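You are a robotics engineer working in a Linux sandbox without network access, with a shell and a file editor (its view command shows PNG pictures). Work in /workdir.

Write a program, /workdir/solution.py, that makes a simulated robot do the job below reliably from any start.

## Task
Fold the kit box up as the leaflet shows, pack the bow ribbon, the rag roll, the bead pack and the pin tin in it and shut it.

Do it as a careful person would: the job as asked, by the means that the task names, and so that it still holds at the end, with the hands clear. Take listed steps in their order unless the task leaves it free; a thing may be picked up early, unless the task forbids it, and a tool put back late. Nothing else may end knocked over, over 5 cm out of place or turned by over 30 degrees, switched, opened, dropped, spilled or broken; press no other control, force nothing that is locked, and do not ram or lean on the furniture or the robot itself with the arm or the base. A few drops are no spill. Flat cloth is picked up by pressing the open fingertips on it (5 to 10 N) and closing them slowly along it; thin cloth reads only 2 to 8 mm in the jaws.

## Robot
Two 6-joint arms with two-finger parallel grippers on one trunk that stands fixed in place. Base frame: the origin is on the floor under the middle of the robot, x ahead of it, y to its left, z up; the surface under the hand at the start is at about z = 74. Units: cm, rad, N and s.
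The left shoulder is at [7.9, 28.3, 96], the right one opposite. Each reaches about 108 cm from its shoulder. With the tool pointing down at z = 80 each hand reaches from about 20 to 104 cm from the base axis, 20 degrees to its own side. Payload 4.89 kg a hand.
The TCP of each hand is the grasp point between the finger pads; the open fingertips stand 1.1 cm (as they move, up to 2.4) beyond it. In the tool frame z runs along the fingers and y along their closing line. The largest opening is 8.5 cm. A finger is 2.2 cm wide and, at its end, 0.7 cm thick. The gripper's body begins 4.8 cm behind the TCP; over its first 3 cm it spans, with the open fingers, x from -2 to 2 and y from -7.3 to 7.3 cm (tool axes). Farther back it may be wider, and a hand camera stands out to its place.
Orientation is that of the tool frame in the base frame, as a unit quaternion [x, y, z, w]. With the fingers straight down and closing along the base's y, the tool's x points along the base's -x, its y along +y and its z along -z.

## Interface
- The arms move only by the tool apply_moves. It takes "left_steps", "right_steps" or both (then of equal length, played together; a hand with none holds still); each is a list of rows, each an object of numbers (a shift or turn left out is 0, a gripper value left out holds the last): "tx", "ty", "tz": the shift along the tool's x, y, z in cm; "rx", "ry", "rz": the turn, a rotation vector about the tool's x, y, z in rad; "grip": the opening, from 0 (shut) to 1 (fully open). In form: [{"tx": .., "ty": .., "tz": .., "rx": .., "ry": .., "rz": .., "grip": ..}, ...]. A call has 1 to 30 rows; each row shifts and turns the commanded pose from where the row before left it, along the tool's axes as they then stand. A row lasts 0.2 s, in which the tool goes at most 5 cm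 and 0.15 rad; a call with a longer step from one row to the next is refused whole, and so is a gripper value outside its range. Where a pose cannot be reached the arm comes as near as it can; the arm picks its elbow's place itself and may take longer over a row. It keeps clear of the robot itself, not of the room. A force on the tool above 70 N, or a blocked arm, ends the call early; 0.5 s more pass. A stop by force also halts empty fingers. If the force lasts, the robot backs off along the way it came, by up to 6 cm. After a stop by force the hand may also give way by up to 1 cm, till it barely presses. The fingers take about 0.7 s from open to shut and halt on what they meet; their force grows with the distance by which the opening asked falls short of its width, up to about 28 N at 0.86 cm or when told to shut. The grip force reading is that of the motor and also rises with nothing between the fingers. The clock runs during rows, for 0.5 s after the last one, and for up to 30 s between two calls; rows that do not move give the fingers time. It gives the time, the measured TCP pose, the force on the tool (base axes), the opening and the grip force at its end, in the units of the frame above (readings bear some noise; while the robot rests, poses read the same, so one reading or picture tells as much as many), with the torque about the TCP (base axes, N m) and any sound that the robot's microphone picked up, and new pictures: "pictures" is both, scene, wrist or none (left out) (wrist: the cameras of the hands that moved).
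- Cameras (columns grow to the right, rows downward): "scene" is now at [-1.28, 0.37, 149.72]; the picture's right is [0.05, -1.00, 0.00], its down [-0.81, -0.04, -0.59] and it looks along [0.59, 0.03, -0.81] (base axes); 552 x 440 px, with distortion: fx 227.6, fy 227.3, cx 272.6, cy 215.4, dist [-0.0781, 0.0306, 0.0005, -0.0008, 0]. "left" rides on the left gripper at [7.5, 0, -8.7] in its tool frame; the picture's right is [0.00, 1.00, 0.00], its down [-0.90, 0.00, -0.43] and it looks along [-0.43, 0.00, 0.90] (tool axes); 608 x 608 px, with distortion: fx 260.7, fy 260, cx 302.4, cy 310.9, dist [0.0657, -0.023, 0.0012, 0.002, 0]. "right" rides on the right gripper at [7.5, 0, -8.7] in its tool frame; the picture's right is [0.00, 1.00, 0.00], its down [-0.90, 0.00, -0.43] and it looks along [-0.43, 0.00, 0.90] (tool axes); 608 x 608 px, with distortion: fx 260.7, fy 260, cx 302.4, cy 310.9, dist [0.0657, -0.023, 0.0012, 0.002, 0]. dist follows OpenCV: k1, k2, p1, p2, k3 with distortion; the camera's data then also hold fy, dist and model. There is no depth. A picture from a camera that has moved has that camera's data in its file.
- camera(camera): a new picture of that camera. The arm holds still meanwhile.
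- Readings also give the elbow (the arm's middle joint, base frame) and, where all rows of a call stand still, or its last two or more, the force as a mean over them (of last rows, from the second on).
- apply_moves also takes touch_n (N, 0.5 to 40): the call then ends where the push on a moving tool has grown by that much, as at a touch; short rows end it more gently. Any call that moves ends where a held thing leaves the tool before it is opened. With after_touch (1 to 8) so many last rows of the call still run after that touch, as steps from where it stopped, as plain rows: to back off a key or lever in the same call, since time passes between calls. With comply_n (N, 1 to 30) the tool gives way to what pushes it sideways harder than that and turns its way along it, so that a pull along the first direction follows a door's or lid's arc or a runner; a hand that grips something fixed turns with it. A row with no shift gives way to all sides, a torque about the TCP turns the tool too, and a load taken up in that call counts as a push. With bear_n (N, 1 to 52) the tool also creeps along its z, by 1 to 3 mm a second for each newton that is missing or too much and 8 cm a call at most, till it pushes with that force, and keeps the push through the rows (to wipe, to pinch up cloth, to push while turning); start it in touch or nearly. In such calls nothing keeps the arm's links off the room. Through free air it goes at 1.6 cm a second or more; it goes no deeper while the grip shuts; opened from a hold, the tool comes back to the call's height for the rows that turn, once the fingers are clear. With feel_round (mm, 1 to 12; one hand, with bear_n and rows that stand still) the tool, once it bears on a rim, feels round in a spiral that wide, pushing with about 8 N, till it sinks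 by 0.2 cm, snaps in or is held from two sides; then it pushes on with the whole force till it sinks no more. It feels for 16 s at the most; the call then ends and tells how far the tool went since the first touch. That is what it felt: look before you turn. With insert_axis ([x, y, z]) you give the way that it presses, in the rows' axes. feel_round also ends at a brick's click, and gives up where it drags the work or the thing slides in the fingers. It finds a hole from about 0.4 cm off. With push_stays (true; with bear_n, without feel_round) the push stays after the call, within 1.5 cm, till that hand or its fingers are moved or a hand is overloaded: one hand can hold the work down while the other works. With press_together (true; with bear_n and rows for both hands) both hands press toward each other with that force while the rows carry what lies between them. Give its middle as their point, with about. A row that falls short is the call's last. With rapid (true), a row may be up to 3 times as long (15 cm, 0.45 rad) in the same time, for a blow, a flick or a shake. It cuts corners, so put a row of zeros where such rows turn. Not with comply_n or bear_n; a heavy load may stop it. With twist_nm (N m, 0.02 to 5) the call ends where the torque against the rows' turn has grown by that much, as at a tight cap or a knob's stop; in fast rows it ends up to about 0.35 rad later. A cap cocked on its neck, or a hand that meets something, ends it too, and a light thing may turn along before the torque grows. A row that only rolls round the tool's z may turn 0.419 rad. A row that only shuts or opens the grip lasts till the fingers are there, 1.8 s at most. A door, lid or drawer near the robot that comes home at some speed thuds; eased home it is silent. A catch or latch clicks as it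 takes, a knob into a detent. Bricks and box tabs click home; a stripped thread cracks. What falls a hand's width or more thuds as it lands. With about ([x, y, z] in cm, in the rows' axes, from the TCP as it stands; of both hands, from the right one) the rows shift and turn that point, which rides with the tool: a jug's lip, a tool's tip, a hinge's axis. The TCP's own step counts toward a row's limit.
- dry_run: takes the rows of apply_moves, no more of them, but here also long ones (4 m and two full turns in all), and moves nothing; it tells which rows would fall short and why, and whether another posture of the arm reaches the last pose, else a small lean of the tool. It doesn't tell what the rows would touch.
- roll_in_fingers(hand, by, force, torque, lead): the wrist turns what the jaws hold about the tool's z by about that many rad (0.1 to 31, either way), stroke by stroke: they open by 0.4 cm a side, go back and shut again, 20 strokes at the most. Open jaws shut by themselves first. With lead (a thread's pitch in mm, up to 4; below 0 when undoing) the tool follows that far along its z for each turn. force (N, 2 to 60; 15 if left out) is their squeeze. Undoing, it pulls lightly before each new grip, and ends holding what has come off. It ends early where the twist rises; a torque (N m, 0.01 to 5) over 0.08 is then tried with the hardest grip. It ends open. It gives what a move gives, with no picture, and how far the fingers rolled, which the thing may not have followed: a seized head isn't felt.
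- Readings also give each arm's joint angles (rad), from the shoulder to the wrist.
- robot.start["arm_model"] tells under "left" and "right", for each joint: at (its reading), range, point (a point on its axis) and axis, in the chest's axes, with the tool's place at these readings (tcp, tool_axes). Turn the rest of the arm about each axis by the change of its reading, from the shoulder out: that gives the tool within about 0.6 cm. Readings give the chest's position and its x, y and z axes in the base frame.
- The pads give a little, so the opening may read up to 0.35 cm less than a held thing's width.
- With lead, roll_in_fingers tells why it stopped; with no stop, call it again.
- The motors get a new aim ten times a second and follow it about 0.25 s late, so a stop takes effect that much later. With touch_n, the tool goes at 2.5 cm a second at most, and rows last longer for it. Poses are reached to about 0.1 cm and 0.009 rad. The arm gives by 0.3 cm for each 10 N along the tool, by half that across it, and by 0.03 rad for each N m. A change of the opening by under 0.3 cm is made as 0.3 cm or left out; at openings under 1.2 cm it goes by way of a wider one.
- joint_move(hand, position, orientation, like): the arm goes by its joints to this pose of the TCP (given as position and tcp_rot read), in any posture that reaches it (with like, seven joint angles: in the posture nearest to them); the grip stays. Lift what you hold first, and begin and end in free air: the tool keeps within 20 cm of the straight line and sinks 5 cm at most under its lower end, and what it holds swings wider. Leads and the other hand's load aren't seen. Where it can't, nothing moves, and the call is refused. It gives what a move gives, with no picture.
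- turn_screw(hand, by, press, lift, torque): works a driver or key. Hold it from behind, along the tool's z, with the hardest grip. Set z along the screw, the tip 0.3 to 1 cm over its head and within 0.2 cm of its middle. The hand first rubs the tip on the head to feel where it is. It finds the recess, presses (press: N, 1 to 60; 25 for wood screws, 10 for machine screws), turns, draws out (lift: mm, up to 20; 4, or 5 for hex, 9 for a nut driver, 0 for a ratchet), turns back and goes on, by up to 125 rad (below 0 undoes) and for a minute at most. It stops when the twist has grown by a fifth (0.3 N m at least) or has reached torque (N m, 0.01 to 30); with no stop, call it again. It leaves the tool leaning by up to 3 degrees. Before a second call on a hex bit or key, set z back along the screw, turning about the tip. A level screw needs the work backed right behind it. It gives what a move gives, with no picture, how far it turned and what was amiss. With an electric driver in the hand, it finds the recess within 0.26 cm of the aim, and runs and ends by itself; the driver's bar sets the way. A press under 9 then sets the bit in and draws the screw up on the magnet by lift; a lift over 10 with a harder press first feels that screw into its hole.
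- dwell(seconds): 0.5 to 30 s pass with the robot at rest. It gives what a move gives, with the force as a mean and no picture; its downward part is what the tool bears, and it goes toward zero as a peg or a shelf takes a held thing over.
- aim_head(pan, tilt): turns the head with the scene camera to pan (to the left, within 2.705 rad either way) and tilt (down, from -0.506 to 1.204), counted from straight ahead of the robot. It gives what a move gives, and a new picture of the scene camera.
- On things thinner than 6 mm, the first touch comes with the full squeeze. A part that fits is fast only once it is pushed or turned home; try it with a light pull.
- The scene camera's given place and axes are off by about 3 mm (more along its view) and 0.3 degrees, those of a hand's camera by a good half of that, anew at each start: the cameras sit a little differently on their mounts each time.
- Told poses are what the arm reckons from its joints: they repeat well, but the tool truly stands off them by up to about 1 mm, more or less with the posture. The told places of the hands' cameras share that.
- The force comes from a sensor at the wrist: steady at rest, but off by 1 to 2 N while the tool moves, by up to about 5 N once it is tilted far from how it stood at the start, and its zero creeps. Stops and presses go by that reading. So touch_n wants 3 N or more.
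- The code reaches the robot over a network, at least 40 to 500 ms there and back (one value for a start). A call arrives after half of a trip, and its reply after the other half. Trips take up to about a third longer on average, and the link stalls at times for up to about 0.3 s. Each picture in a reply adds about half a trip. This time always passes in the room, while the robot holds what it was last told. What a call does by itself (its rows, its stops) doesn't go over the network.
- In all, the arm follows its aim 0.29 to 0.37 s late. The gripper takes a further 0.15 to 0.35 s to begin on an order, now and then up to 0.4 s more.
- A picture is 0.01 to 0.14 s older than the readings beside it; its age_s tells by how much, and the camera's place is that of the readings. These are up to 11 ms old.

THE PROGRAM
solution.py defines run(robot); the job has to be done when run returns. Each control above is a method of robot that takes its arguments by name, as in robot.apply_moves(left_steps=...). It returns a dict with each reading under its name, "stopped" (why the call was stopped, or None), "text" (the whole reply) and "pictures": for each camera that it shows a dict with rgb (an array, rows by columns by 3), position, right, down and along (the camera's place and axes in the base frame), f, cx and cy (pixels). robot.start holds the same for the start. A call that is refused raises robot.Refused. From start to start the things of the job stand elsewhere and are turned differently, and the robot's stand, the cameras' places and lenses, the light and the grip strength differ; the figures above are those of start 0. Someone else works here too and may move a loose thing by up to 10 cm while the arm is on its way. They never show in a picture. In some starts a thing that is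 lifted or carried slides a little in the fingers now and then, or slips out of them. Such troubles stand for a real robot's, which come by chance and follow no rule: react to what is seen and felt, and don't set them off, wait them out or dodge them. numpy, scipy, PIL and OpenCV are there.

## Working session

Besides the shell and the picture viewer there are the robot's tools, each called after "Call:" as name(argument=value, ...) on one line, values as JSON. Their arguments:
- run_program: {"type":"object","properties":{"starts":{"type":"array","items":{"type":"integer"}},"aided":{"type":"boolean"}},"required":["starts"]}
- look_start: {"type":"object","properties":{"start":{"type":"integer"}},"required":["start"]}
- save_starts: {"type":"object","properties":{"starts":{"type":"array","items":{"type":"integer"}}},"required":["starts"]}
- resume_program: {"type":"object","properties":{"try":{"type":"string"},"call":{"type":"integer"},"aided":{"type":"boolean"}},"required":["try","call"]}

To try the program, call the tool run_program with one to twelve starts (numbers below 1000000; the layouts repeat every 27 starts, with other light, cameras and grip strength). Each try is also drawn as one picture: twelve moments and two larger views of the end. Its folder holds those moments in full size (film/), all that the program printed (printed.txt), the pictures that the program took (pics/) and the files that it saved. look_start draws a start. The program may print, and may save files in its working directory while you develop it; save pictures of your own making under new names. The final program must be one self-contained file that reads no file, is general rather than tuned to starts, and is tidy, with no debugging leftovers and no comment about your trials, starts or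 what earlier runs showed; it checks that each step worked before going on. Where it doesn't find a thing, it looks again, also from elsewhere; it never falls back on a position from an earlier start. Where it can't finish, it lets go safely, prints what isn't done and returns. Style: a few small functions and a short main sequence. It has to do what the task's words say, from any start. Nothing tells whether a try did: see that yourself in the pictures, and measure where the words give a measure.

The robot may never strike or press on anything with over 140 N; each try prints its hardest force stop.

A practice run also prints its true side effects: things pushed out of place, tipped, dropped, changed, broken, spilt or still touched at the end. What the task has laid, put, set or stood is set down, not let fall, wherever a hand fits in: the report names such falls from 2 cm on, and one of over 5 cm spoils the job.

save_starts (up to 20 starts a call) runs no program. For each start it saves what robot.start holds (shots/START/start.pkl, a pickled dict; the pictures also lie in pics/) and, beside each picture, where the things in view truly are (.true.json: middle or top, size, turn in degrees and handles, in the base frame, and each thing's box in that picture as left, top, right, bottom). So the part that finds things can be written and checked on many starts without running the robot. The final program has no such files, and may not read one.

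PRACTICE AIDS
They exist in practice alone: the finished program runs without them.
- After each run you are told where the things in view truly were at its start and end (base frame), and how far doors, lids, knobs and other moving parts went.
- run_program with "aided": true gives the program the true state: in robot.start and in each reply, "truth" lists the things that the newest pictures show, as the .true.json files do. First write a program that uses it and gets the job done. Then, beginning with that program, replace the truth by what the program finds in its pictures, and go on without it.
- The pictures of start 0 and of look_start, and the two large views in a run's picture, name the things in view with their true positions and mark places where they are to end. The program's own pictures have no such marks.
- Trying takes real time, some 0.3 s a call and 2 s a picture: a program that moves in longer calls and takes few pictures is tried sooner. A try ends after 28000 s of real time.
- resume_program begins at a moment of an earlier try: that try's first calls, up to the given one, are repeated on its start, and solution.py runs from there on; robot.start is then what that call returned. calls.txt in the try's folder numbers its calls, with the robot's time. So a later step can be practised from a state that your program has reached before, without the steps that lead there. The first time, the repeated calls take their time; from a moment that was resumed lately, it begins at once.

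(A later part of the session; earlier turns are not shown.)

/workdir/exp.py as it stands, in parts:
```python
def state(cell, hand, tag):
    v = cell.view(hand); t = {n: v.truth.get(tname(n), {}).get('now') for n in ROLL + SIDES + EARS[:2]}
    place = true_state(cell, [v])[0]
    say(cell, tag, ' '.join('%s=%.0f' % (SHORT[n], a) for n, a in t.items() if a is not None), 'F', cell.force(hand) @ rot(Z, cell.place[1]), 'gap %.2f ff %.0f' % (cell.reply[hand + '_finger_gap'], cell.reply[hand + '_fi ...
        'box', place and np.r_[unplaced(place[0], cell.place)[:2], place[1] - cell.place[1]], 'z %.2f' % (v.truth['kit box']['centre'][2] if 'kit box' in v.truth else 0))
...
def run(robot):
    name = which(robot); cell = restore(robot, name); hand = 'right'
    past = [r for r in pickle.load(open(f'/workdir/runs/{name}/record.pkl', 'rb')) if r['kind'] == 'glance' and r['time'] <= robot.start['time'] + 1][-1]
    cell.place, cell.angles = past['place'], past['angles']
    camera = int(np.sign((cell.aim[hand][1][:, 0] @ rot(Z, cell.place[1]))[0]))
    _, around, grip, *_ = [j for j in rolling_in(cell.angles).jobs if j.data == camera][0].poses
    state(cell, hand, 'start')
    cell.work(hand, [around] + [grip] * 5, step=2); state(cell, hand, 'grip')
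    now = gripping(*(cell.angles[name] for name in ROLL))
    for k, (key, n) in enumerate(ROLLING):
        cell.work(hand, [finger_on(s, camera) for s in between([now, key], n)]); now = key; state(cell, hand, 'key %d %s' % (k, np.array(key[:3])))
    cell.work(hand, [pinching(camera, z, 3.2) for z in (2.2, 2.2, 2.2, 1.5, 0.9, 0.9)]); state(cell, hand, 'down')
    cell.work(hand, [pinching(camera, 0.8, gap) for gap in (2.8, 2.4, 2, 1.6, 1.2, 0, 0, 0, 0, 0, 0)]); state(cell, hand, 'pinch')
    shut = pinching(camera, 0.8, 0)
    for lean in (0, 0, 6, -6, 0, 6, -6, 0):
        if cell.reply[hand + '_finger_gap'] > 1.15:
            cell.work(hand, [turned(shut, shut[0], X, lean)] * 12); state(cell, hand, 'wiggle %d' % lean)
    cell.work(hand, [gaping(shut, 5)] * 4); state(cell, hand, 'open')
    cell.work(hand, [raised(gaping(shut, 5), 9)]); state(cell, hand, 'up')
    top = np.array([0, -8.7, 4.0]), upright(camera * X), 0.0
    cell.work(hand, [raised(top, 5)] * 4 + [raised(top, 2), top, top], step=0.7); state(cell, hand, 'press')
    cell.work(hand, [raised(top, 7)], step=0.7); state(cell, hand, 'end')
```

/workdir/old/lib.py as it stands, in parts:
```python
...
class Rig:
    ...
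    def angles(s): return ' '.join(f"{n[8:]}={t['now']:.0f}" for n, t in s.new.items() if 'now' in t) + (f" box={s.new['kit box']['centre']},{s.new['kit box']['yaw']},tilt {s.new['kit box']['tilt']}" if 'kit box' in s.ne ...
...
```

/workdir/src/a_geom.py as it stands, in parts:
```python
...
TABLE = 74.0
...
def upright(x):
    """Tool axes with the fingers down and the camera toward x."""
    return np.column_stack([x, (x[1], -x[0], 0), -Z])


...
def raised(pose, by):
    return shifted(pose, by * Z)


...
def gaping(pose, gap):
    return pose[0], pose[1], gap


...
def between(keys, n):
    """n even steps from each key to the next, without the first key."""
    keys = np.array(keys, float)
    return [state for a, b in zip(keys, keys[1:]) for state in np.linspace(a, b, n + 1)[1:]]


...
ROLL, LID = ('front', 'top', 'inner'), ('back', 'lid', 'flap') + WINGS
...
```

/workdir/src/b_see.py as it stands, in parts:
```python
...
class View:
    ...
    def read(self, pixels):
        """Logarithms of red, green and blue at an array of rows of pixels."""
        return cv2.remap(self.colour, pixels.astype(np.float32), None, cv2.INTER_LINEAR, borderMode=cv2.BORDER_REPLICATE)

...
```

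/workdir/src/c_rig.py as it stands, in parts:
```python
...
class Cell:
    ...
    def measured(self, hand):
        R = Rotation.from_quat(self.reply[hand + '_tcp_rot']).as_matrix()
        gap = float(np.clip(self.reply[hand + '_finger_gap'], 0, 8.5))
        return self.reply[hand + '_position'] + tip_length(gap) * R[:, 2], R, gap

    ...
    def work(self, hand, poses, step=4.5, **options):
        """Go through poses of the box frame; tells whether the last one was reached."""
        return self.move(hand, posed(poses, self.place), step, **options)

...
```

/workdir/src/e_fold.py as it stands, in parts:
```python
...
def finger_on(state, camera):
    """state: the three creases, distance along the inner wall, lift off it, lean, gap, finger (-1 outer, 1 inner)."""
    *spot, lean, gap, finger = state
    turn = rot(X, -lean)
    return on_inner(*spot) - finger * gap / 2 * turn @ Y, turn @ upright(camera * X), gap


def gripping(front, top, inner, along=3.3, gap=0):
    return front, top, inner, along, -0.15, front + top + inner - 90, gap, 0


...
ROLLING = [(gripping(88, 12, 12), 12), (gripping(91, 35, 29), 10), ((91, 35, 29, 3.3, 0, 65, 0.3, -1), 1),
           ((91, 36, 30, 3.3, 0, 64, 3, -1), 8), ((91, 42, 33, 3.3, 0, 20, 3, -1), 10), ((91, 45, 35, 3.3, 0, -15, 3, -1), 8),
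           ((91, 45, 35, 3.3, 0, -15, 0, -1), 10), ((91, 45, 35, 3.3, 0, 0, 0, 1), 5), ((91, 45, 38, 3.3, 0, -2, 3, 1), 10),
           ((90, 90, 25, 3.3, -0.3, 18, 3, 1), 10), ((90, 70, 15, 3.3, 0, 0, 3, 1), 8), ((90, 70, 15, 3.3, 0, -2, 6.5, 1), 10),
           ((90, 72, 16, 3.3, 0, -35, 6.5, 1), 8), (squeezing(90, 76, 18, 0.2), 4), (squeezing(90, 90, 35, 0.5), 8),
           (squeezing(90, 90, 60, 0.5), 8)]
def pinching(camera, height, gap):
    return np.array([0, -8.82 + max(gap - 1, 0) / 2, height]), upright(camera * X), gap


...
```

```bash
cd /workdir && cat src/d_fit.py src/d_look.py
```

```text
# ---------------------------------------------------------------- measuring the box

def flat_lines(name):
    """Points on both rims of a panel's cut edges, each with its direction and the normals of the faces that meet there."""
    points, ways = trace(PANELS[name].outline, 0.8)
    out = np.cross(ways, Z)
    out *= np.sign(((points - points.mean(0)) * out).sum(1, keepdims=True))
    creases = [panel for key, panel in PANELS.items() if name in (key, panel.parent)]
    cut = np.all([np.abs((points - panel.crease) @ panel.way) > 0.05 for panel in creases], 0) & (name != 'base')
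    return np.concatenate([np.stack([points + 0.15 * face, ways, out, face + 0 * out], 1)[cut] for face in (Z, -Z)])


def crease_lines(name, angle):
    """The like for the outside and the inside of a well bent crease, in the axes of the flat parent."""
    _, crease, way, outline = PANELS[name]
    points, _ = trace(outline, 0.8)
    points = points[(np.abs((points - crease) @ way) < 0.05) & (angle > 30)]
    axis = np.cross(way, Z)
    face, inward = rot(axis, angle) @ Z, rot(axis, angle / 2) @ Z
    lines = [(-0.17 * inward, axis, -Z, -face), (0.15 / max(cos(angle / 2), 0.5) * inward, axis, 0 * Z, 0 * Z)]
    return np.concatenate([points[:, None] * [[1], [0], [0], [0]] + line for line in lines])


HINGES = list(PANELS)[1:]
CUTS = {name: flat_lines(name) for name in PANELS}
HULLS = {name: ConvexHull(panel.outline[:, :2]).equations for name, panel in PANELS.items()}
MOVES = np.array([[name in family(hinge) for hinge in HINGES] for name in PANELS])


def sighted(views, place, angles, names):
    """For each view, the points of the named panels' edges that it should show, their directions and panels."""
    frames = {name: folded(name, angles) for name in PANELS}
    parts = [(name, name, CUTS[name]) for name in names]
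    parts += [(PANELS[name].parent, name, crease_lines(name, angles[name])) for name in names if name != 'base']
    lines = np.concatenate([flat @ frames[owner][0].T for owner, _, flat in parts])
    points = lines[:, 0] + np.concatenate([frames[owner][1] + 0 * flat[:, 0] for owner, _, flat in parts])
    owners, mates = (np.concatenate([[list(PANELS).index(part[k])] * len(part[2]) for part in parts]).astype(int) for k in (0, 1))
    inside = norm(lines[:, 2]) == 0
    for view in views:
        eye = unplaced(view.eye, place)
        rays = unit(eye - points)
        seen = (np.einsum('nij,nj->ni', lines[:, 2:], rays).max(1) > 0.1) | inside
        seen &= np.abs((rays * lines[:, 1]).sum(1)) < 0.95
        for k, (name, (R, t)) in enumerate(frames.items()):
            start, way = (points - t) @ R - 0.15 * Z, rays @ R
            far = -start[:, 2] / np.where(np.abs(way[:, 2]) < 1e-6, 1e-6, way[:, 2])
            within = ((start + far[:, None] * way)[:, :2] @ HULLS[name][:, :2].T + HULLS[name][:, 2]).max(1) < 0.2
            seen &= ~(within & (far > 0) & (inside | (owners != k) & (mates != k)))
        seen[seen] = view.shows(placed(points[seen], place))
        if seen.any():
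            yield view, placed(points[seen], place), lines[seen, 1] @ rot(Z, place[1]).T, owners[seen]


def support(views, place, angles, names, spread):
    """For each point of the panels' edges in sight, how well the pictures bear it out."""
    return np.concatenate([[]] + [nearest(*edges(view, points, ways, 4)[:2], spread)[0]
                                  for view, points, ways, _ in sighted(views, place, angles, names)])


def turn_rates(points, slopes, centre, axis):
    """Pixels that lines move for each degree of a turn about an axis."""
    return np.radians(np.cross(points - centre, slopes) @ axis)


def shift_search(views, place, angles, names):
    """The score and place, within 2.4 cm and 5 degrees, that put the panels' edges best onto those seen."""
    steps = np.array(list(itertools.product(*[np.linspace(-size, size, 17) for size in (2.4, 2.4, 5)])), np.float32)
    scores = -norm(steps * [1, 1, 0.4])
    for view, points, ways, _ in sighted(views, place, angles, names):
        points, ways = points[::3], ways[::3]
        _, strengths, slopes = edges(view, points, ways, 45)
        table = np.max([np.roll(strengths, k, 1) * np.exp(-k * k / 10) for k in range(-5, 6)], 0) - 0.4
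        rates = np.c_[slopes[:, :2], turn_rates(points, slopes, place[0], Z)].astype(np.float32)
        scores += np.take_along_axis(table, np.clip(rates @ steps.T + 45.5, 0, 90).astype(int), 1).sum(0)
    best = steps[scores.argmax()]
    return scores.max(), (place[0] + best * [1, 1, 0], place[1] + best[2])


def bent(angles, name, angle):
    """The angles with one crease bent; the inner wall shares its bend with the top strip, and a bent lid keeps its slope."""
    trial = {**angles, name: angle}
    if name == 'inner':
        trial['top'] = angle
    if name == 'back' and angles['lid'] > 5:
        trial['lid'] += angles['back'] - angle
    return trial


def best_trial(views, place, name, trials, spread):
    """Of pairs of a cost and angles, the angles that put a panel and all that hang on it best onto the edges seen."""
    return max(trials, key=lambda trial: (support(views, place, trial[1], family(name), spread) - 0.45).sum() - trial[0])[1]


def hinge_search(views, place, angles, name, reach=120):
    """Try the bends of one crease that lie within reach."""
    bends = np.arange(-30 if name in EARS else -3, 100 if name in ROLL + LID[:2] else 125, 1.5 if name in LID[:2] else 3)
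    costs = 7 * np.abs(bends - angles[name]) / reach
    trials = [(cost, bent(angles, name, angle)) for cost, angle in zip(costs, bends) if cost < 7]
    return best_trial(views, place, name, [(0, angles)] + trials, 2)


def pair_search(views, place, angles, wall, leaf):
    """Try the bends of a wall together with those that the leaf on it can keep."""
    trials = [(0, bent({**angles, wall: a}, leaf, b)) for a in range(2, 96, 4) for b in range(0, min(a + 50, 98), 2)]
    return best_trial(views, place, wall, trials, 3)


def refine(cell, views, place, angles, doubt):
    """Fit the place, the angles and the cameras' mounts; doubt is how far each may be from what was thought."""
    now = np.r_[place[0][:2], place[1], [angles[name] for name in HINGES], cell.mounts['left'], cell.mounts['right']]
    thought, prior = now.copy(), block_diag(np.diag(1 / np.square(doubt)), cell.trust)
    mounts = dict(cell.mounts)
    for spread in (3, 2.2, 1.6, 1.3, 1.1, 1.1):
        normal, pull = prior.copy(), prior @ (thought - now)
        for view in views:
            view.remount(mounts[view.name])
        for view, points, ways, owners in sighted(views, place, angles, PANELS):
            offsets, strengths, slopes = edges(view, points, ways, 7)
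            weights, misses = nearest(offsets, strengths, spread)
            rates = np.zeros((len(points), len(now)))
            rates[:, :3] = np.c_[slopes[:, :2], turn_rates(points, slopes, place[0], Z)]
            for k, name in enumerate(HINGES):
                parent, crease, way, _ = PANELS[name]
                centre, end = placed(on_panel(parent, angles, np.array([crease, crease + np.cross(way, Z)])), place)
                rates[:, 3 + k] = MOVES[owners, k] * turn_rates(points, slopes, centre, end - centre)
            at = len(doubt) + 6 * list(SIDE).index(view.name)
            rates[:, at:at + 6] = -np.c_[slopes @ view.axes.T, turn_rates(points, slopes, view.eye, view.axes.T)]
            normal += rates.T @ (rates * weights[:, None]) / 40
            pull += rates.T @ (misses * weights) / 40
        now += np.linalg.solve(normal, pull)
        place, angles = (np.r_[now[:2], TABLE], now[2]), {**angles, **dict(zip(HINGES, now[3:]))}
        mounts.update(zip(SIDE, now[-12:].reshape(2, 6)))
    return place, angles, mounts, np.linalg.inv(normal)


def fit(cell, views, expected, starts):
    """The mean support of the edges, and the box's place, angles, the mounts and their covariance."""
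    moved = [name for hinge in expected for name in family(hinge)]
    steady = [name for name in PANELS if name not in moved]
    place = max((shift_search(views, start, cell.angles, steady) for start in starts), key=lambda item: item[0])[1]
    fast = SIDES + EARS[:2] + ROLL if locked(cell.angles) and 'inner' not in expected else ()
    pair = next((names for names in (ROLL, LID[:2]) if names[-1] in expected), ())
    doubt, fits = [1, 1, 2] + [8 if name in moved else 0.1 if name in fast else 3 for name in HINGES], []
    for angles in [cell.angles] + ([pair_search(views, place, cell.angles, pair[0], pair[-1])] if pair else []):
        for name in SIDES + EARS + ROLL + LID:
            if name in expected and name not in pair or name in EARS and name in moved and angles[PANELS[name].parent] > 45:
                angles = hinge_search(views, place, angles, name)
            elif name in SIDES + EARS and name not in fast and angles[name] > 45:
                angles = hinge_search(views, place, angles, name, 21)
        found = refine(cell, views, place, angles, doubt)
        weights = support(views, *found[:2], PANELS, 1.5)
        fits.append(((weights - 0.45).sum(), weights.sum() / (len(weights) + 20), found))
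    return max(fits, key=lambda item: item[0])[1:]


def measure(cell, views, expected):
    """Fit the box to the pictures, near its place or else farther round it; tells whether they bear the fit out."""
    origin, yaw = cell.place
    around = [(origin + (x, y, 0), yaw + turn) for x, y, turn in itertools.product(range(-16, 17, 4), range(-16, 17, 4), (-9, 0, 9))]
    for starts in ([cell.place], around):
        score, found = fit(cell, views, expected, starts)
        if score > 0.56:
            cell.place, cell.angles, cell.mounts, covariance = found
            cell.trust = np.linalg.inv(covariance[-12:, -12:])
            return True
    return False


def unmoved(cell, hand, least=0.5):
    """Whether a glance from where the hand stands shows the box's edges where they were."""
    weights = support([cell.view(hand)], cell.place, cell.angles, PANELS, 2.5)
    return weights.sum() >= least * len(weights)


# ---------------------------------------------------------------- looking

def sight(target, way, slant, roll, far):
    """A pose from which the hand's camera sees a point clear of the fingers."""
    R = rot(Z, way) @ rot(Y, slant) @ upright(heading(roll)) @ rot(Y, 8.5)
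    eye = target + far * (sin(slant) * heading(way) + cos(slant) * Z)
    return eye - R @ [7.5, 0, -8.7 - tip_length(8.5)], R, 8.5


def view_from(cell, hand, target, way, far=30, slants=(30, 15)):
    """A picture of a point of the box frame, taken as nearly from that way as an arm allows."""
    now, jobs = cell.aim[hand][1][:, 0] @ rot(Z, cell.place[1]), []
    for turn, slant, roll in itertools.product((0, 30, -30, 60, -60, 90, -90, 180), slants, range(0, 360, 45)):
        pose = sight(np.array(target, float), way + turn, slant, roll, far)
        jobs.append(Option(abs(turn) / 60 + abs(slant - slants[0]) / 20 + norm(pose[1][:, 0] - now) / 3, [pose]))
    for hands in ((hand,), tuple(SIDE)):
        choice = cell.choose(Task(cell.angles, jobs, hands=hands, footing=None), cell.place)
        if choice.room > 1:
            break
    cell.bring(choice)
    return cell.view(choice.hand)


def look(cell, hand, **expected):
    """Measure the box from two sides; the named panels may have turned to anywhere round the expected angles."""
    expected = cell.unseen = {**cell.unseen, **expected}
    cell.angles.update(expected)
    name = ['base', *expected][-1]
    target, way = on_panel(name, cell.angles, PANELS[name].outline.mean(0)), np.degrees(np.arctan2(*PANELS[name].way[1::-1]))
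    if 'lid' in expected:
        target, way = on_panel('lid', cell.angles, 22 * Y), 0
    views, slants = [], (45, 30) if 'lid' in expected or expected.get(name, 90) < 36 else (30, 15)
    for attempt, turn in itertools.product(range(4), (0, 180)):
        with contextlib.suppress(Failed):
            views.append(view_from(cell, hand, target if attempt == 0 else 5 * Y, way + turn + 50 * attempt, 30 + 3 * attempt, slants))
        if turn and len(views) > 1 and measure(cell, views, expected):
            cell.unseen = {}
            return
    raise Failed('the box is not to be seen as it should be')


def note_things(cell, views):
    """Find the blank, the board, the leaflet and the table; tells whether all were clearly seen."""
    score, cell.place, cell.board, leaflet, cell.table = find_things(views)
    cell.avoid(board=placed(sheet(BOARD + 0.9 * Z), cell.board), leaflet=leaflet_points(leaflet), walls=wall_points(cell.table),
               goods=placed(sheet(rectangle(-3, 3, -15.5, 15.5, 3.4)), cell.board))
    return score > 0.7


def survey(cell):
    """Find everything on the table, then measure the blank and how the hands' cameras sit."""
    views, (pan, _) = [cell.shown(camera) for camera in cell.mounts], cell.reply['head pan, tilt']
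    for hand in SIDE:
        cell.move(hand, [raised(cell.aim[hand], max(0, TABLE + 31 - cell.aim[hand][0][2]))])
    for swing, turn in ((55, 0), (25, -0.4), (0, 0.4)):
        for hand in SIDE:
            cell.travel(hand, parking(hand, swing))
        cell.reply = cell.robot.aim_head(pan=pan + turn, tilt=0.85)
        views += [cell.view(camera) for camera in (cell.mounts if turn else ['scene'])]
        if note_things(cell, views):
            break
    else:
        raise Failed('the blank, the goods board or the leaflet is not to be seen')
    near = [view_from(cell, hand, (0, y, 0), way, 34, (20, 35, 50)) for hand in SIDE for y, way in ((-4, 0), (-10, 270), (14, 180))]
    note_things(cell, views + near)
    if not measure(cell, near, {}):
        look(cell, 'right')


# ---------------------------------------------------------------- making room

def sliding(angles, shift, turn):
    """Slide the box by a standing side wall; without a turn, open fingertips on its base will do."""
    walls, grips, jobs = [name for name in SIDES if angles[name] > 70], [], []
    for name, y, camera, lean in itertools.product(walls, (0, 4, -4), (1, -1), (0, 25, -25, 45, -45)):
        _, crease, way, _ = PANELS[name]
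        grip = crease + 3 * way + y * Y, rot(Z, lean) @ np.column_stack([camera * Y, np.cross(-way, camera * Y), -way]), 0.0
        grips.append((abs(lean) / 100, carried([grip], *folded(name, upheld(angles)))[0], shift))
    for a, b in itertools.product(range(0, 360, 90), range(0, 360, 30)) if turn == 0 else ():
        grips.append((1, (0.3 * Z + 2.5 * heading(a), upright(heading(b)), 8.0), shift + 0.6 * unit(shift)))
    for cost, grip, by in grips:
        path, gap = [posed([grip], (t * by, t * turn))[0] for t in np.linspace(0, 1, 12)], max(grip[2], 3)
        jobs.append(Option(cost, [raised(gaping(grip, gap), 7), grip, path[-1], raised(gaping(path[-1], gap), 7)], path))
    tips = [(np.eye(3), 0 * Z)] * 2 + [(rot(Z, turn), shift)] * 2
    return Task(angles, jobs, touched=('base', *walls), footing=None, tips=tips)


def slide(cell, step):
    """Shift and turn the box by a step in its own frame."""
    choice = cell.choose(sliding(cell.angles, step * [1, 1, 0], step[2]), cell.place)
    cell.bring(choice)
    hand, (_, (_, grip, end, clear), path) = choice.hand, choice.job
    if unmoved(cell, hand, 0.4):
        if grip[2] == 0:
            cell.work(hand, [gaping(grip, 3)] + [grip] * 6 + path + [end] + [gaping(end, 3)] * 5, step=1.2)
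        else:
            cell.work(hand, [raised(grip, 1.5), grip], step=2)
            cell.work(hand, [grip] * 5 + path, step=1.2, bear_n=14)
        cell.work(hand, [clear], step=2)
        cell.place = stepped(cell.place, step)
    look(cell, hand)


def stepped(place, step):
    return placed(step * [1, 1, 0], place), place[1] + step[2]


def way_free(cell, card, step):
    """Whether the box can slide by a step, on the table and clear of all else."""
    places = [stepped(cell.place, t * step) for t in np.linspace(1, 0, 8)]
    if depth_inside(cell.table, placed(FOOTING, places[0])).min() < 1:
        return False
    gaps = [cell.fixtures.query(placed(card, place), distance_upper_bound=3)[0].min() for place in places]
    return gaps[0] > 1.5 and min(gaps) > min(gaps[-1], 1.5) - 0.3


def best_slide(cell, tasks):
    """The room for the tasks after the best slide, less the way's cost; and that slide, or None."""
    turns = range(-48, 49, 6) if max(cell.angles[name] for name in SIDES) > 70 else [0]
    steps = np.array(list(itertools.product(range(-24, 25, 2), range(-24, 25, 2), turns)), float)
    costs = norm(steps * [1, 1, 0.3]) / 15
    keep = (costs > 0) & ((costs < 0.7) | (np.sum(steps / [2, 2, 6], 1) % 3 == 0))
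    card, best = card_points(cell.angles)[::3], (min(cell.choose(task, cell.place).room for task in tasks) + 0.3, None)
    for cost, step in sorted(zip(costs[keep], steps[keep]), key=lambda item: item[0]):
        score = 1.5 - cost
        if score < best[0]:
            break
        if way_free(cell, card, step):
            for task in tasks:
                score = min(score, cell.choose(task, stepped(cell.place, step)).room - cost) if score > best[0] else score
            if score > best[0] and cell.choose(sliding(cell.angles, step * [1, 1, 0], step[2]), cell.place).room > 0.2:
                best = score, step
    return best


def make_room(cell, *tasks):
    """Slide the box to where all the tasks have room."""
    for _ in range(4):
        if min(cell.choose(task, cell.place).room for task in tasks) > 0.3:
            return
        step = best_slide(cell, tasks)[1]
        if step is None:
            return
        slide(cell, step)


def approach(cell, task):
    """Bring the hands to a task, and see that the box is still in its place."""
    for least in (0.5, 0.4, 0.3, 0.2):
        make_room(cell, task)
        choice = cell.choose(task, cell.place)
        cell.bring(choice)
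        if unmoved(cell, choice.hand, least):
            return choice
        look(cell, choice.hand)
    raise Failed('the box does not stay in its place')
```

```bash
cd /workdir && ls runs | tail -30; for r in runs/089* runs/090* runs/091*; do echo == $r; cat $r/log.txt 2>/dev/null | cut -c1-200; done
```

```text
084_start43
084_start45
084_start46
084_start47
084_start48
084_start49
084_start52
085_start34
085_start46
085_start49
086_start34
086_start46
086_start48
086_start49
087_start46
088_start30
088_start31
088_start33
088_start34
088_start36
088_start43
088_start45
088_start46
088_start47
088_start48
088_start49
088_start52
089_start52
090_start36
091_start31
== runs/089_start52
[839] start fr=50 to=1 in=0 ls=85 rs=89 lfe=93 rfe=93 F [ 0.  -0.3  1.5] gap 2.97 ff 0 box [-0.  -0.1  0. ] z 74.10
[842] grip fr=51 to=0 in=0 ls=85 rs=89 lfe=93 rfe=93 F [ 0.2 -0.5  1.7] gap 0.29 ff 34 box [-0.  -0.1  0. ] z 74.20
[846] key 0 [88 12 12] fr=90 to=10 in=10 ls=85 rs=89 lfe=93 rfe=93 F [-0.9 -0.1 -0.1] gap 0.29 ff 34 box [ 0.  -0.1 -0.2] z 74.20
[849] key 1 [91 35 29] fr=91 to=45 in=18 ls=85 rs=88 lfe=93 rfe=93 F [-2.3 -1.1 -0.3] gap 0.29 ff 33 box [ 0.   0.2 -0.1] z 74.20
[851] key 2 [91 35 29] fr=91 to=45 in=18 ls=85 rs=88 lfe=93 rfe=93 F [-1.8 -0.8 -1.2] gap 0.33 ff 11 box [-0.   0.1 -0.1] z 74.20
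[853] key 3 [91 36 30] fr=91 to=46 in=16 ls=85 rs=88 lfe=93 rfe=93 F [-2.4 -0.4  1.2] gap 3.04 ff 1 box [0.  0.5 0. ] z 74.10
[856] key 4 [91 42 33] fr=91 to=50 in=15 ls=85 rs=88 lfe=94 rfe=93 F [-0.1 -0.4  2.8] gap 3.04 ff 2 box [ 0.   0.6 -0. ] z 74.10
[859] key 5 [91 45 35] fr=91 to=55 in=15 ls=85 rs=88 lfe=95 rfe=93 F [ 2.1 -0.4  4.8] gap 2.99 ff 0 box [0.  0.6 0. ] z 74.10
[862] key 6 [91 45 35] fr=82 to=66 in=15 ls=85 rs=88 lfe=94 rfe=93 F [-0.5  0.9  4.4] gap 0.00 ff 28 box [0.  0.8 0. ] z 74.10
[864] key 7 [91 45 35] fr=83 to=68 in=14 ls=85 rs=88 lfe=94 rfe=93 F [-1.4 -0.5  4.4] gap 0.00 ff 31 box [0.  0.9 0.1] z 74.10
[868] key 8 [91 45 38] fr=84 to=72 in=14 ls=85 rs=88 lfe=94 rfe=93 F [ 0.8 -0.1  2.9] gap 3.08 ff 0 box [0.  0.9 0.1] z 74.10
[873] key 9 [90 90 25] fr=84 to=87 in=29 ls=91 rs=91 lfe=90 rfe=90 F [ 1.9  4.3 19.7] gap 3.12 ff 3 box [0.  0.8 0.2] z 74.20
[876] key 10 [90 70 15] fr=82 to=74 in=19 ls=86 rs=89 lfe=89 rfe=89 F [-0.9 -0.6  1.7] gap 2.99 ff 0 box [0.  0.9 0.1] z 74.10
[879] key 11 [90 70 15] fr=76 to=76 in=20 ls=86 rs=89 lfe=88 rfe=89 F [-0.8  1.   2.4] gap 6.51 ff 1 box [ 0.   1.2 -0. ] z 74.10
[882] key 12 [90 72 16] fr=75 to=77 in=20 ls=86 rs=89 lfe=88 rfe=89 F [ 0.8 -0.4  4.1] gap 6.56 ff 1 box [0.  1.2 0.1] z 74.10
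[884] key 13 [90 76 18] fr=76 to=83 in=23 ls=88 rs=89 lfe=90 rfe=89 F [ 0.7 -0.8  4.5] gap 5.39 ff 2 box [0.  1.2 0.2] z 74.10
[886] key 14 [90 90 35] fr=82 to=45 in=85 ls=90 rs=90 lfe=90 rfe=89 F [ 0.8  2.8 16.5] gap 3.76 ff 7 box [-0.   1.   0.1] z 74.10
[889] key 15 [90 90 60] fr=88 to=76 in=81 ls=90 rs=90 lfe=90 rfe=90 F [-0.1  0.   0.9] gap 2.24 ff 3 box [0.  0.4 0.1] z 74.10
[891] down fr=88 to=81 in=73 ls=89 rs=89 lfe=90 rfe=90 F [-0.7  0.2  2.3] gap 3.23 ff 1 box [0.  0.1 0.1] z 74.10
[894] pinch fr=90 to=71 in=109 ls=88 rs=88 lfe=90 rfe=90 F [-0.7  1.   1.8] gap 0.92 ff 22 box [0.  0.  0.2] z 74.20
[897] open fr=90 to=72 in=107 ls=88 rs=88 lfe=90 rfe=90 F [-0.5  0.1  0.3] gap 4.99 ff 0 box [ 0.  -0.   0.2] z 74.20
[898] up fr=90 to=72 in=107 ls=88 rs=88 lfe=90 rfe=90 F [-0.7 -0.1 -0.6] gap 4.99 ff 0 box [ 0.  -0.   0.2] z 74.20
[902]    ! right run 1742 heard: click, click [ 7.6  0.3 40.4]
[902] press fr=90 to=91 in=88 ls=89 rs=89 lfe=90 rfe=90 F [ 7.6  0.3 40.4] gap 0.00 ff 28 box [ 0.  -0.   0.1] z 74.20
[905] end fr=90 to=92 in=87 ls=89 rs=89 lfe=90 rfe=90 F [-0.6 -0.5 -0.2] gap 0.00 ff 31 box [ 0.  -0.   0.1] z 74.20
== runs/090_start36
[955] start fr=50 to=1 in=0 ls=87 rs=88 lfe=92 rfe=94 F [-0.2 -2.4  0.2] gap 3.00 ff 0 box [-0.  -0.1 -0.2] z 74.20
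[958] grip fr=50 to=0 in=-0 ls=87 rs=88 lfe=92 rfe=94 F [ 0.2 -2.5  0.3] gap 0.27 ff 26 box [-0.  -0.1 -0.2] z 74.20
[962] key 0 [88 12 12] fr=90 to=10 in=10 ls=87 rs=88 lfe=92 rfe=94 F [0.3 0.4 0.6] gap 0.27 ff 26 box [-0.1 -0.1 -0. ] z 74.20
[965] key 1 [91 35 29] fr=90 to=46 in=18 ls=87 rs=88 lfe=92 rfe=94 F [2.1 0.8 1.4] gap 0.33 ff 26 box [-0.1  0.2  0.2] z 74.20
[967] key 2 [91 35 29] fr=90 to=46 in=17 ls=87 rs=88 lfe=92 rfe=94 F [1.4 0.9 1.5] gap 0.33 ff 8 box [-0.1  0.2  0.1] z 74.20
[970] key 3 [91 36 30] fr=90 to=47 in=14 ls=87 rs=88 lfe=92 rfe=94 F [1.  1.  3.8] gap 3.09 ff 1 box [-0.1  0.4  0.3] z 74.10
[973] key 4 [91 42 33] fr=91 to=51 in=14 ls=87 rs=88 lfe=92 rfe=94 F [0.8 0.1 4. ] gap 3.09 ff 1 box [-0.1  0.5  0.2] z 74.10
[975] key 5 [91 45 35] fr=90 to=56 in=14 ls=87 rs=88 lfe=92 rfe=94 F [ 0.6 -1.5  4. ] gap 3.03 ff 0 box [-0.1  0.6  0.2] z 74.10
[978] key 6 [91 45 35] fr=80 to=69 in=14 ls=87 rs=88 lfe=92 rfe=94 F [-0.4 -0.6  3.3] gap 0.00 ff 21 box [-0.1  0.8  0.1] z 74.10
[981] key 7 [91 45 35] fr=81 to=70 in=13 ls=87 rs=88 lfe=92 rfe=94 F [-0.3 -0.1  2.8] gap 0.00 ff 25 box [-0.1  0.8  0.2] z 74.20
[985] key 8 [91 45 38] fr=83 to=73 in=13 ls=87 rs=88 lfe=92 rfe=94 F [-0.4 -0.5  2.6] gap 3.09 ff 0 box [-0.1  0.8  0.2] z 74.10
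[989] key 9 [90 90 25] fr=83 to=87 in=27 ls=90 rs=91 lfe=90 F [ 2.6  4.5 17.1] gap 3.15 ff 2 box [-0.1  0.8  0.3] z 74.20
[992] key 10 [90 70 15] fr=83 to=72 in=18 ls=88 rs=88 lfe=89 rfe=90 F [-0.3 -0.6  1.1] gap 3.00 ff 0 box [-0.1  0.8  0.2] z 74.10
[995] key 11 [90 70 15] fr=74 to=79 in=19 ls=88 rs=88 lfe=89 rfe=90 F [ 0.2 -0.2  2.1] gap 6.57 ff 1 box [-0.1  1.2  0.4] z 74.10
[997] key 12 [90 72 16] fr=72 to=80 in=19 ls=88 rs=88 lfe=89 rfe=90 F [ 1.1 -2.   2.9] gap 6.60 ff 2 box [-0.1  1.2  0.3] z 74.10
[999] key 13 [90 76 18] fr=73 to=85 in=23 ls=89 rs=89 lfe=92 rfe=93 F [-0.7 -3.   3.5] gap 5.43 ff 2 box [-0.1  1.2  0.3] z 74.10
[1008] key 14 [90 90 35] fr=84 to=59 in=75 ls=91 rs=91 lfe=89 F [-0.3 -0.5  2.9] gap 3.63 ff 1 box [-0.2  0.5  0.4] z 74.20
[1012] key 15 [90 90 60] fr=88 to=77 in=80 ls=91 rs=91 lfe=90 rfe=90 F [-0.3 -0.8  0.7] gap 2.28 ff 2 box [-0.   0.4  0.1] z 74.10
[1015] down fr=88 to=79 in=76 ls=90 rs=90 lfe=90 rfe=90 F [-0.4 -0.   2.2] gap 3.24 ff 1 box [-0.   0.1  0. ] z 74.10
[1018] pinch fr=90 to=71 in=109 ls=88 rs=88 lfe=90 rfe=90 F [ 0.1 -0.8  5. ] gap 0.93 ff 23 box [-0.   0.  -0.2] z 74.20
[1020] open fr=90 to=72 in=107 ls=88 rs=88 lfe=90 rfe=90 F [-0.6 -0.4 -0.1] gap 5.01 ff 0 box [-0.   0.  -0.1] z 74.20
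[1022] up fr=90 to=72 in=107 ls=88 rs=88 lfe=90 rfe=90 F [-0.1 -0.2 -0.2] gap 5.01 ff 0 box [-0.   0.  -0.1] z 74.20
[1025]    ! right run 1742 heard: click, click [ 9.  -0.2 38.7]
[1025] press fr=90 to=91 in=88 ls=89 rs=89 lfe=90 rfe=90 F [ 9.  -0.2 38.7] gap 0.00 ff 21 box [ 0.   0.  -0.2] z 74.20
[1028] end fr=90 to=91 in=88 ls=89 rs=89 lfe=90 rfe=90 F [ 0.  -0.2  0.4] gap 0.00 ff 19 box [-0.   0.  -0.2] z 74.20
== runs/091_start31
[912] start fr=48 to=0 in=0 ls=86 rs=88 lfe=91 rfe=93 F [-0.6  0.7  0.4] gap 3.04 ff 0 box [ 0.  -0.1  0.2] z 74.20
[915] grip fr=48 to=-0 in=-0 ls=86 rs=88 lfe=91 rfe=93 F [-0.1  0.1  0.6] gap 0.29 ff 37 box [ 0.  -0.   0.1] z 74.20
[919] key 0 [88 12 12] fr=90 to=10 in=10 ls=86 rs=88 lfe=91 rfe=93 F [-0.1  0.1 -1.4] gap 0.29 ff 36 box [ 0.  -0.2  0.1] z 74.20
[922] key 1 [91 35 29] fr=91 to=45 in=18 ls=86 rs=88 lfe=92 rfe=93 F [ 0.4 -1.1 -1.1] gap 0.33 ff 37 box [ 0.1 -0.   0. ] z 74.20
[923] key 2 [91 35 29] fr=90 to=45 in=18 ls=86 rs=88 lfe=92 rfe=93 F [ 0.6 -1.5 -1.3] gap 0.33 ff 12 box [ 0.1 -0.   0.1] z 74.20
[926] key 3 [91 36 30] fr=90 to=46 in=15 ls=86 rs=88 lfe=92 rfe=93 F [0.3 0.2 2. ] gap 3.04 ff 1 box [0.1 0.3 0. ] z 74.10
[929] key 4 [91 42 33] fr=91 to=50 in=15 ls=86 rs=88 lfe=92 rfe=93 F [0.8 0.8 1.5] gap 3.04 ff 1 box [0.1 0.4 0.1] z 74.10
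[931] key 5 [91 45 35] fr=91 to=55 in=14 ls=86 rs=88 lfe=93 rfe=93 F [1.7 0.1 4.1] gap 3.00 ff 0 box [0.  0.5 0. ] z 74.10
[935] key 6 [91 45 35] fr=86 to=62 in=14 ls=86 rs=88 lfe=93 rfe=93 F [0.2 0.7 2.7] gap 0.00 ff 30 box [0.  0.7 0.2] z 74.20
[936] key 7 [91 45 35] fr=87 to=62 in=14 ls=86 rs=88 lfe=93 rfe=93 F [0.4 0.5 2.1] gap 0.00 ff 30 box [0.  0.7 0.1] z 74.10
[940] key 8 [91 45 38] fr=88 to=63 in=13 ls=86 rs=88 lfe=93 rfe=93 F [-0.7  1.2  3.1] gap 3.08 ff 0 box [0.1 0.8 0. ] z 74.10
[944] key 9 [90 90 25] fr=89 to=96 in=16 ls=90 rs=90 lfe=90 rfe=90 F [ 3.1 -0.3 15.5] gap 2.16 ff 4 box [0.1 0.8 0.1] z 74.10
[946] key 10 [90 70 15] fr=85 to=75 in=11 ls=87 rs=88 lfe=90 rfe=89 F [0.2 0.2 0.4] gap 3.00 ff 0 box [0.  0.9 0. ] z 74.10
[949] key 11 [90 70 15] fr=74 to=84 in=12 ls=87 rs=88 lfe=90 rfe=89 F [-0.5  1.1  1.4] gap 6.60 ff 0 box [ 0.1  1.3 -0. ] z 74.10
[951] key 12 [90 72 16] fr=73 to=85 in=12 ls=87 rs=88 lfe=90 rfe=89 F [-0.2  0.9  3.2] gap 6.60 ff 1 box [0.1 1.4 0. ] z 74.10
[953] key 13 [90 76 18] fr=73 to=89 in=15 ls=89 rs=89 lfe=93 rfe=92 F [-0.2 -0.2  2.4] gap 5.43 ff 1 box [0.  1.4 0. ] z 74.10
[956] key 14 [90 90 35] fr=77 to=51 in=72 ls=91 rs=90 lfe=92 rfe=91 F [ 2.5  8.  21.7] gap 3.87 ff 10 box [-0.   1.2 -0. ] z 74.10
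[959] key 15 [90 90 60] fr=88 to=64 in=93 ls=90 rs=90 lfe=90 rfe=90 F [-1.3  1.4  1.3] gap 2.24 ff 2 box [ 0.1  0.3 -0. ] z 74.10
[961] down fr=88 to=66 in=87 ls=90 rs=90 lfe=90 rfe=90 F [-0.   0.6  0.5] gap 3.28 ff 2 box [ 0.1  0.  -0. ] z 74.10
[964] pinch fr=90 to=70 in=110 ls=90 rs=90 lfe=90 rfe=90 F [ 0.5  1.2 -1.5] gap 0.92 ff 28 box [ 0.  0. -0.] z 74.20
[966] open fr=82 to=54 in=73 ls=89 rs=89 lfe=89 rfe=89 F [-0.   1.1 -0.3] gap 5.04 ff 1 box [ 0.1 -1.4 -0.1] z 74.10
[967] up fr=74 to=47 in=72 ls=89 rs=89 lfe=88 rfe=88 F [ 0.2  0.4 -1.8] gap 5.12 ff 4 box [ 0.1 -1.8 -0. ] z 80.80
[970] press fr=79 to=20 in=105 ls=90 rs=90 lfe=89 rfe=89 F [ 0.7  0.2 -1.6] gap 4.72 ff 38 box [ 0.1 -1.2  0.1] z 76.50
[973] end fr=79 to=20 in=105 ls=90 rs=90 lfe=89 rfe=89 F [ 0.6  0.1 -2.2] gap 4.72 ff 39 box [ 0.1 -1.2 -0.1] z 83.60
```

```bash
cd /workdir && python3 - <<'E'
s=open('exp.py').read()
i=s.index("    state(cell, hand, 'start')")
s=s[:i]+'''    cell.work(hand, [around] + [grip] * 5, step=2)
    now = gripping(*(cell.angles[name] for name in ROLL))
    for k, (key, n) in enumerate(ROLLING):
        cell.work(hand, [finger_on(s, camera) for s in between([now, key], n)]); now = key
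        if k in (8, 9, 13, 14, 15): state(cell, hand, 'key %d %s' % (k, np.array(key[:3])))
    cell.work(hand, [pinching(camera, z, 3.2) for z in (2.2, 2.2, 2.2, 1.8, 1.4, 1.4)]); state(cell, hand, 'down')
    cell.work(hand, [pinching(camera, 1.3, gap) for gap in (2.8, 2.4, 2, 1.6, 1.2, 0, 0, 0, 0, 0, 0)]); state(cell, hand, 'pinch')
    for z in (1.0, 0.7, 0.4, 0.1, -0.2):
        cell.work(hand, [pinching(camera, z, 0)] * 2); state(cell, hand, 'slide %.1f %.2f' % (z, cell.measured(hand)[0][2] - TABLE))
    shut = pinching(camera, 0.8, 0)
    cell.work(hand, [gaping(pinching(camera, 0.1, 0), 2)] * 3 + [gaping(shut, 5)] * 4); state(cell, hand, 'open')
    cell.work(hand, [raised(gaping(shut, 5), 9)]); state(cell, hand, 'up')
    top = np.array([0, -8.7, 4.0]), upright(camera * X), 0.0
    cell.work(hand, [raised(top, 5)] * 4 + [raised(top, 2), top, top], step=0.7); state(cell, hand, 'press')
    cell.work(hand, [raised(top, 7)], step=0.7); state(cell, hand, 'end')
'''
open('exp.py','w').write(s)
E
sh mk.sh real; cat mk.sh
```

```text
cd /workdir && (cat src/[a-g]_*.py; echo "MODE = '${1:-real}'"; cat src/z_dev.py; cat exp.py) > solution.py && python3 -c "import solution" ; rm -rf __pycache__
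```

Call:
resume_program(try="088_start31", call=255, aided=true)

```text
start 31: the program ran to its end; ended at 977 s after 46 calls; force stops 0; side effects: none; picture: runs/092_start31/film.png
truly, at the start (base frame, cm): kit box middle [40.0, -56.5, 74.1], turned 175.0 degrees; bow ribbon middle [67.8, -13.4, 76.1], turned 114.0 degrees; kit box inside top [40.0, -56.6, 74.3], turned 175.0 degrees; rag roll middle [60.0, -16.8, 76.2], turned 114.0 degrees; bead pack middle [52.5, -20.1, 76.1], turned 114.0 degrees; pin tin middle [44.8, -23.4, 76.0], turned 114.0 degrees; kit box left side middle [52.8, -57.6, 74.1], turned to 0.0 degrees (shut 90.0, open 0.0); kit box left front ear middle [53.8, -45.9, 74.1], turned to -0.0 degrees (shut 90.0, open 0.0); kit box front wall middle [41.1, -44.7, 74.1], turned to -0.0 degrees (shut 90.0, open 0.0); goods board middle [56.3, -18.4, 74.4], turned 114.0 degrees; kit box left back ear middle [51.7, -69.3, 74.1], turned to 0.0 degrees (shut 90.0, open 0.0); kit box back wall middle [38.9, -68.2, 74.1], turned to -0.0 degrees (shut 90.0, open 0.0); kit box wall top middle [41.3, -41.7, 74.1], turned to -0.0 degrees (shut 90.0, open 0.0); kit box inner wall middle [41.6, -38.8, 74.1], turned to -0.0 degrees (shut 90.0, open 0.0); kit box right side middle [27.2, -55.3, 74.1], turned to 0.0 degrees (shut 90.0, open 0.0); kit box right front ear middle [28.3, -43.6, 74.1], turned to -0.0 degrees (shut 90.0, open 0.0)
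truly, at the end (base frame, cm): kit box middle [49.7, -60.4, 74.1], turned 169.0 degrees; bow ribbon middle [67.8, -13.4, 76.1], turned 114.0 degrees; kit box inside top [49.6, -60.6, 74.3], turned 169.0 degrees; rag roll middle [60.0, -16.8, 76.2], turned 114.0 degrees; bead pack middle [52.5, -20.1, 76.1], turned 114.0 degrees; pin tin middle [44.8, -23.4, 76.0], turned 114.0 degrees; kit box wall top middle [51.4, -51.7, 79.5], turned to 89.6 degrees (shut 90.0, open 0.0); kit box inner wall middle [51.3, -52.1, 76.8], turned to 89.6 degrees (shut 90.0, open 0.0); kit box front wall middle [51.4, -51.4, 76.8], turned to 89.5 degrees (shut 90.0, open 0.0); kit box right front ear middle [44.2, -50.3, 76.8], turned to 89.6 degrees (shut 90.0, open 0.0); kit box right side middle [39.7, -58.5, 76.8], turned to 89.2 degrees (shut 90.0, open 0.0); kit box left side middle [59.7, -62.3, 76.8], turned to 89.2 degrees (shut 90.0, open 0.0); kit box left back ear middle [55.1, -70.3, 76.8], turned to 92.1 degrees (shut 90.0, open 0.0); kit box right back ear middle [40.9, -67.8, 76.8], turned to 88.3 degrees (shut 90.0, open 0.0); kit box back wall middle [47.4, -72.0, 74.2], turned to 0.0 degrees (shut 90.0, open 0.0); box leaflet middle [81.4, -57.3, 87.3], turned -85.0 degrees
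truly, parts that move: kit box left side turns from 90 (shut) to 0 (open) degrees: 0 at the start, 0 to 90.7 on the way, 89.2 at the end; kit box left front ear turns from 90 (shut) to 0 (open) degrees: -0 at the start, -0 to 92.9 on the way, 89.6 at the end; kit box front wall turns from 90 (shut) to 0 (open) degrees: -0 at the start, -0 to 90.6 on the way, 89.5 at the end; kit box left back ear turns from 90 (shut) to 0 (open) degrees: 0 at the start, 0 to 92.8 on the way, 92.1 at the end; kit box back wall turns from 90 (shut) to 0 (open) degrees: -0 at the start, -0.5 to 0.4 on the way, 0 at the end; kit box wall top turns from 90 (shut) to 0 (open) degrees: -0 at the start, -0 to 90 on the way, 89.6 at the end; kit box inner wall turns from 90 (shut) to 0 (open) degrees: -0 at the start, -0.2 to 109.8 on the way, 89.6 at the end; kit box right side turns from 90 (shut) to 0 (open) degrees: 0 at the start, 0 to 91.2 on the way, 89.2 at the end
```

```bash
cd /workdir && cat runs/092_start31/log.txt | cut -c1-200
```

```text
[939] key 8 [91 45 38] fr=86 to=70 in=14 ls=86 rs=88 lfe=93 rfe=93 F [0.3 1.  2.8] gap 3.00 ff 0 box [0.1 0.7 0.1] z 74.10
[942] key 9 [90 90 25] fr=85 to=90 in=25 ls=90 rs=91 lfe=91 rfe=91 F [ 3.3  4.7 19.6] gap 3.04 ff 3 box [0.1 0.7 0.1] z 74.20
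[951] key 13 [90 76 18] fr=76 to=88 in=18 ls=89 rs=89 lfe=92 rfe=93 F [1.  0.5 4.3] gap 5.49 ff 2 box [0.1 1.2 0.1] z 74.10
[953] key 14 [90 90 35] fr=81 to=45 in=85 ls=91 rs=91 lfe=91 rfe=92 F [ 3.   5.7 16.2] gap 3.83 ff 7 box [0.  1.1 0. ] z 74.10
[956] key 15 [90 90 60] fr=88 to=80 in=78 ls=90 rs=90 lfe=90 rfe=90 F [-0.4  1.   1.7] gap 2.20 ff 2 box [0.  0.3 0.1] z 74.20
[958] down fr=88 to=82 in=70 ls=89 rs=90 lfe=90 rfe=90 F [0.3 1.2 1.3] gap 3.24 ff 2 box [0.  0.1 0.1] z 74.10
[961] pinch fr=90 to=70 in=110 ls=88 rs=88 lfe=90 rfe=90 F [1.5 0.9 2.1] gap 0.92 ff 33 box [ 0.  -0.1  0. ] z 74.20
[962] slide 1.0 1.27 fr=90 to=70 in=110 ls=88 rs=88 lfe=90 rfe=90 F [ 1.3 -2.  11.1] gap 0.92 ff 32 box [ 0.  -0.1  0. ] z 74.20
[964] slide 0.7 1.27 fr=90 to=70 in=110 ls=88 rs=88 lfe=90 rfe=90 F [ 4.3  0.4 17. ] gap 0.92 ff 32 box [ 0.  -0.1  0. ] z 74.20
[965] slide 0.4 1.26 fr=90 to=71 in=109 ls=88 rs=88 lfe=90 rfe=90 F [ 4.6 -2.7 25. ] gap 0.92 ff 32 box [ 0.  -0.1  0. ] z 74.20
[966] slide 0.1 1.23 fr=90 to=74 in=107 ls=88 rs=88 lfe=90 rfe=90 F [ 7.6 -0.1 30.8] gap 0.92 ff 33 box [ 0.  -0.1  0. ] z 74.20
[967] slide -0.2 1.14 fr=90 to=78 in=103 ls=89 rs=89 lfe=90 rfe=90 F [ 7.5 -3.  36.5] gap 0.92 ff 33 box [ 0.  -0.1  0. ] z 74.20
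[970] open fr=90 to=79 in=100 ls=89 rs=89 lfe=90 rfe=90 F [-0.1 -0.  -0.9] gap 5.04 ff 0 box [0. 0. 0.] z 74.10
[971] up fr=90 to=79 in=100 ls=89 rs=89 lfe=90 rfe=90 F [ 0.8  0.6 -0.6] gap 5.04 ff 0 box [0. 0. 0.] z 74.10
[974]    ! right run 1741 heard: click, click [ 9.7  1.  39.3]
[974] press fr=90 to=90 in=90 ls=89 rs=89 lfe=90 rfe=90 F [ 9.7  1.  39.3] gap 0.00 ff 32 box [0.  0.  0.1] z 74.10
[977] end fr=90 to=90 in=90 ls=89 rs=89 lfe=90 rfe=90 F [ 1.3  0.7 -1. ] gap 0.00 ff 34 box [0. 0. 0.] z 74.10
```

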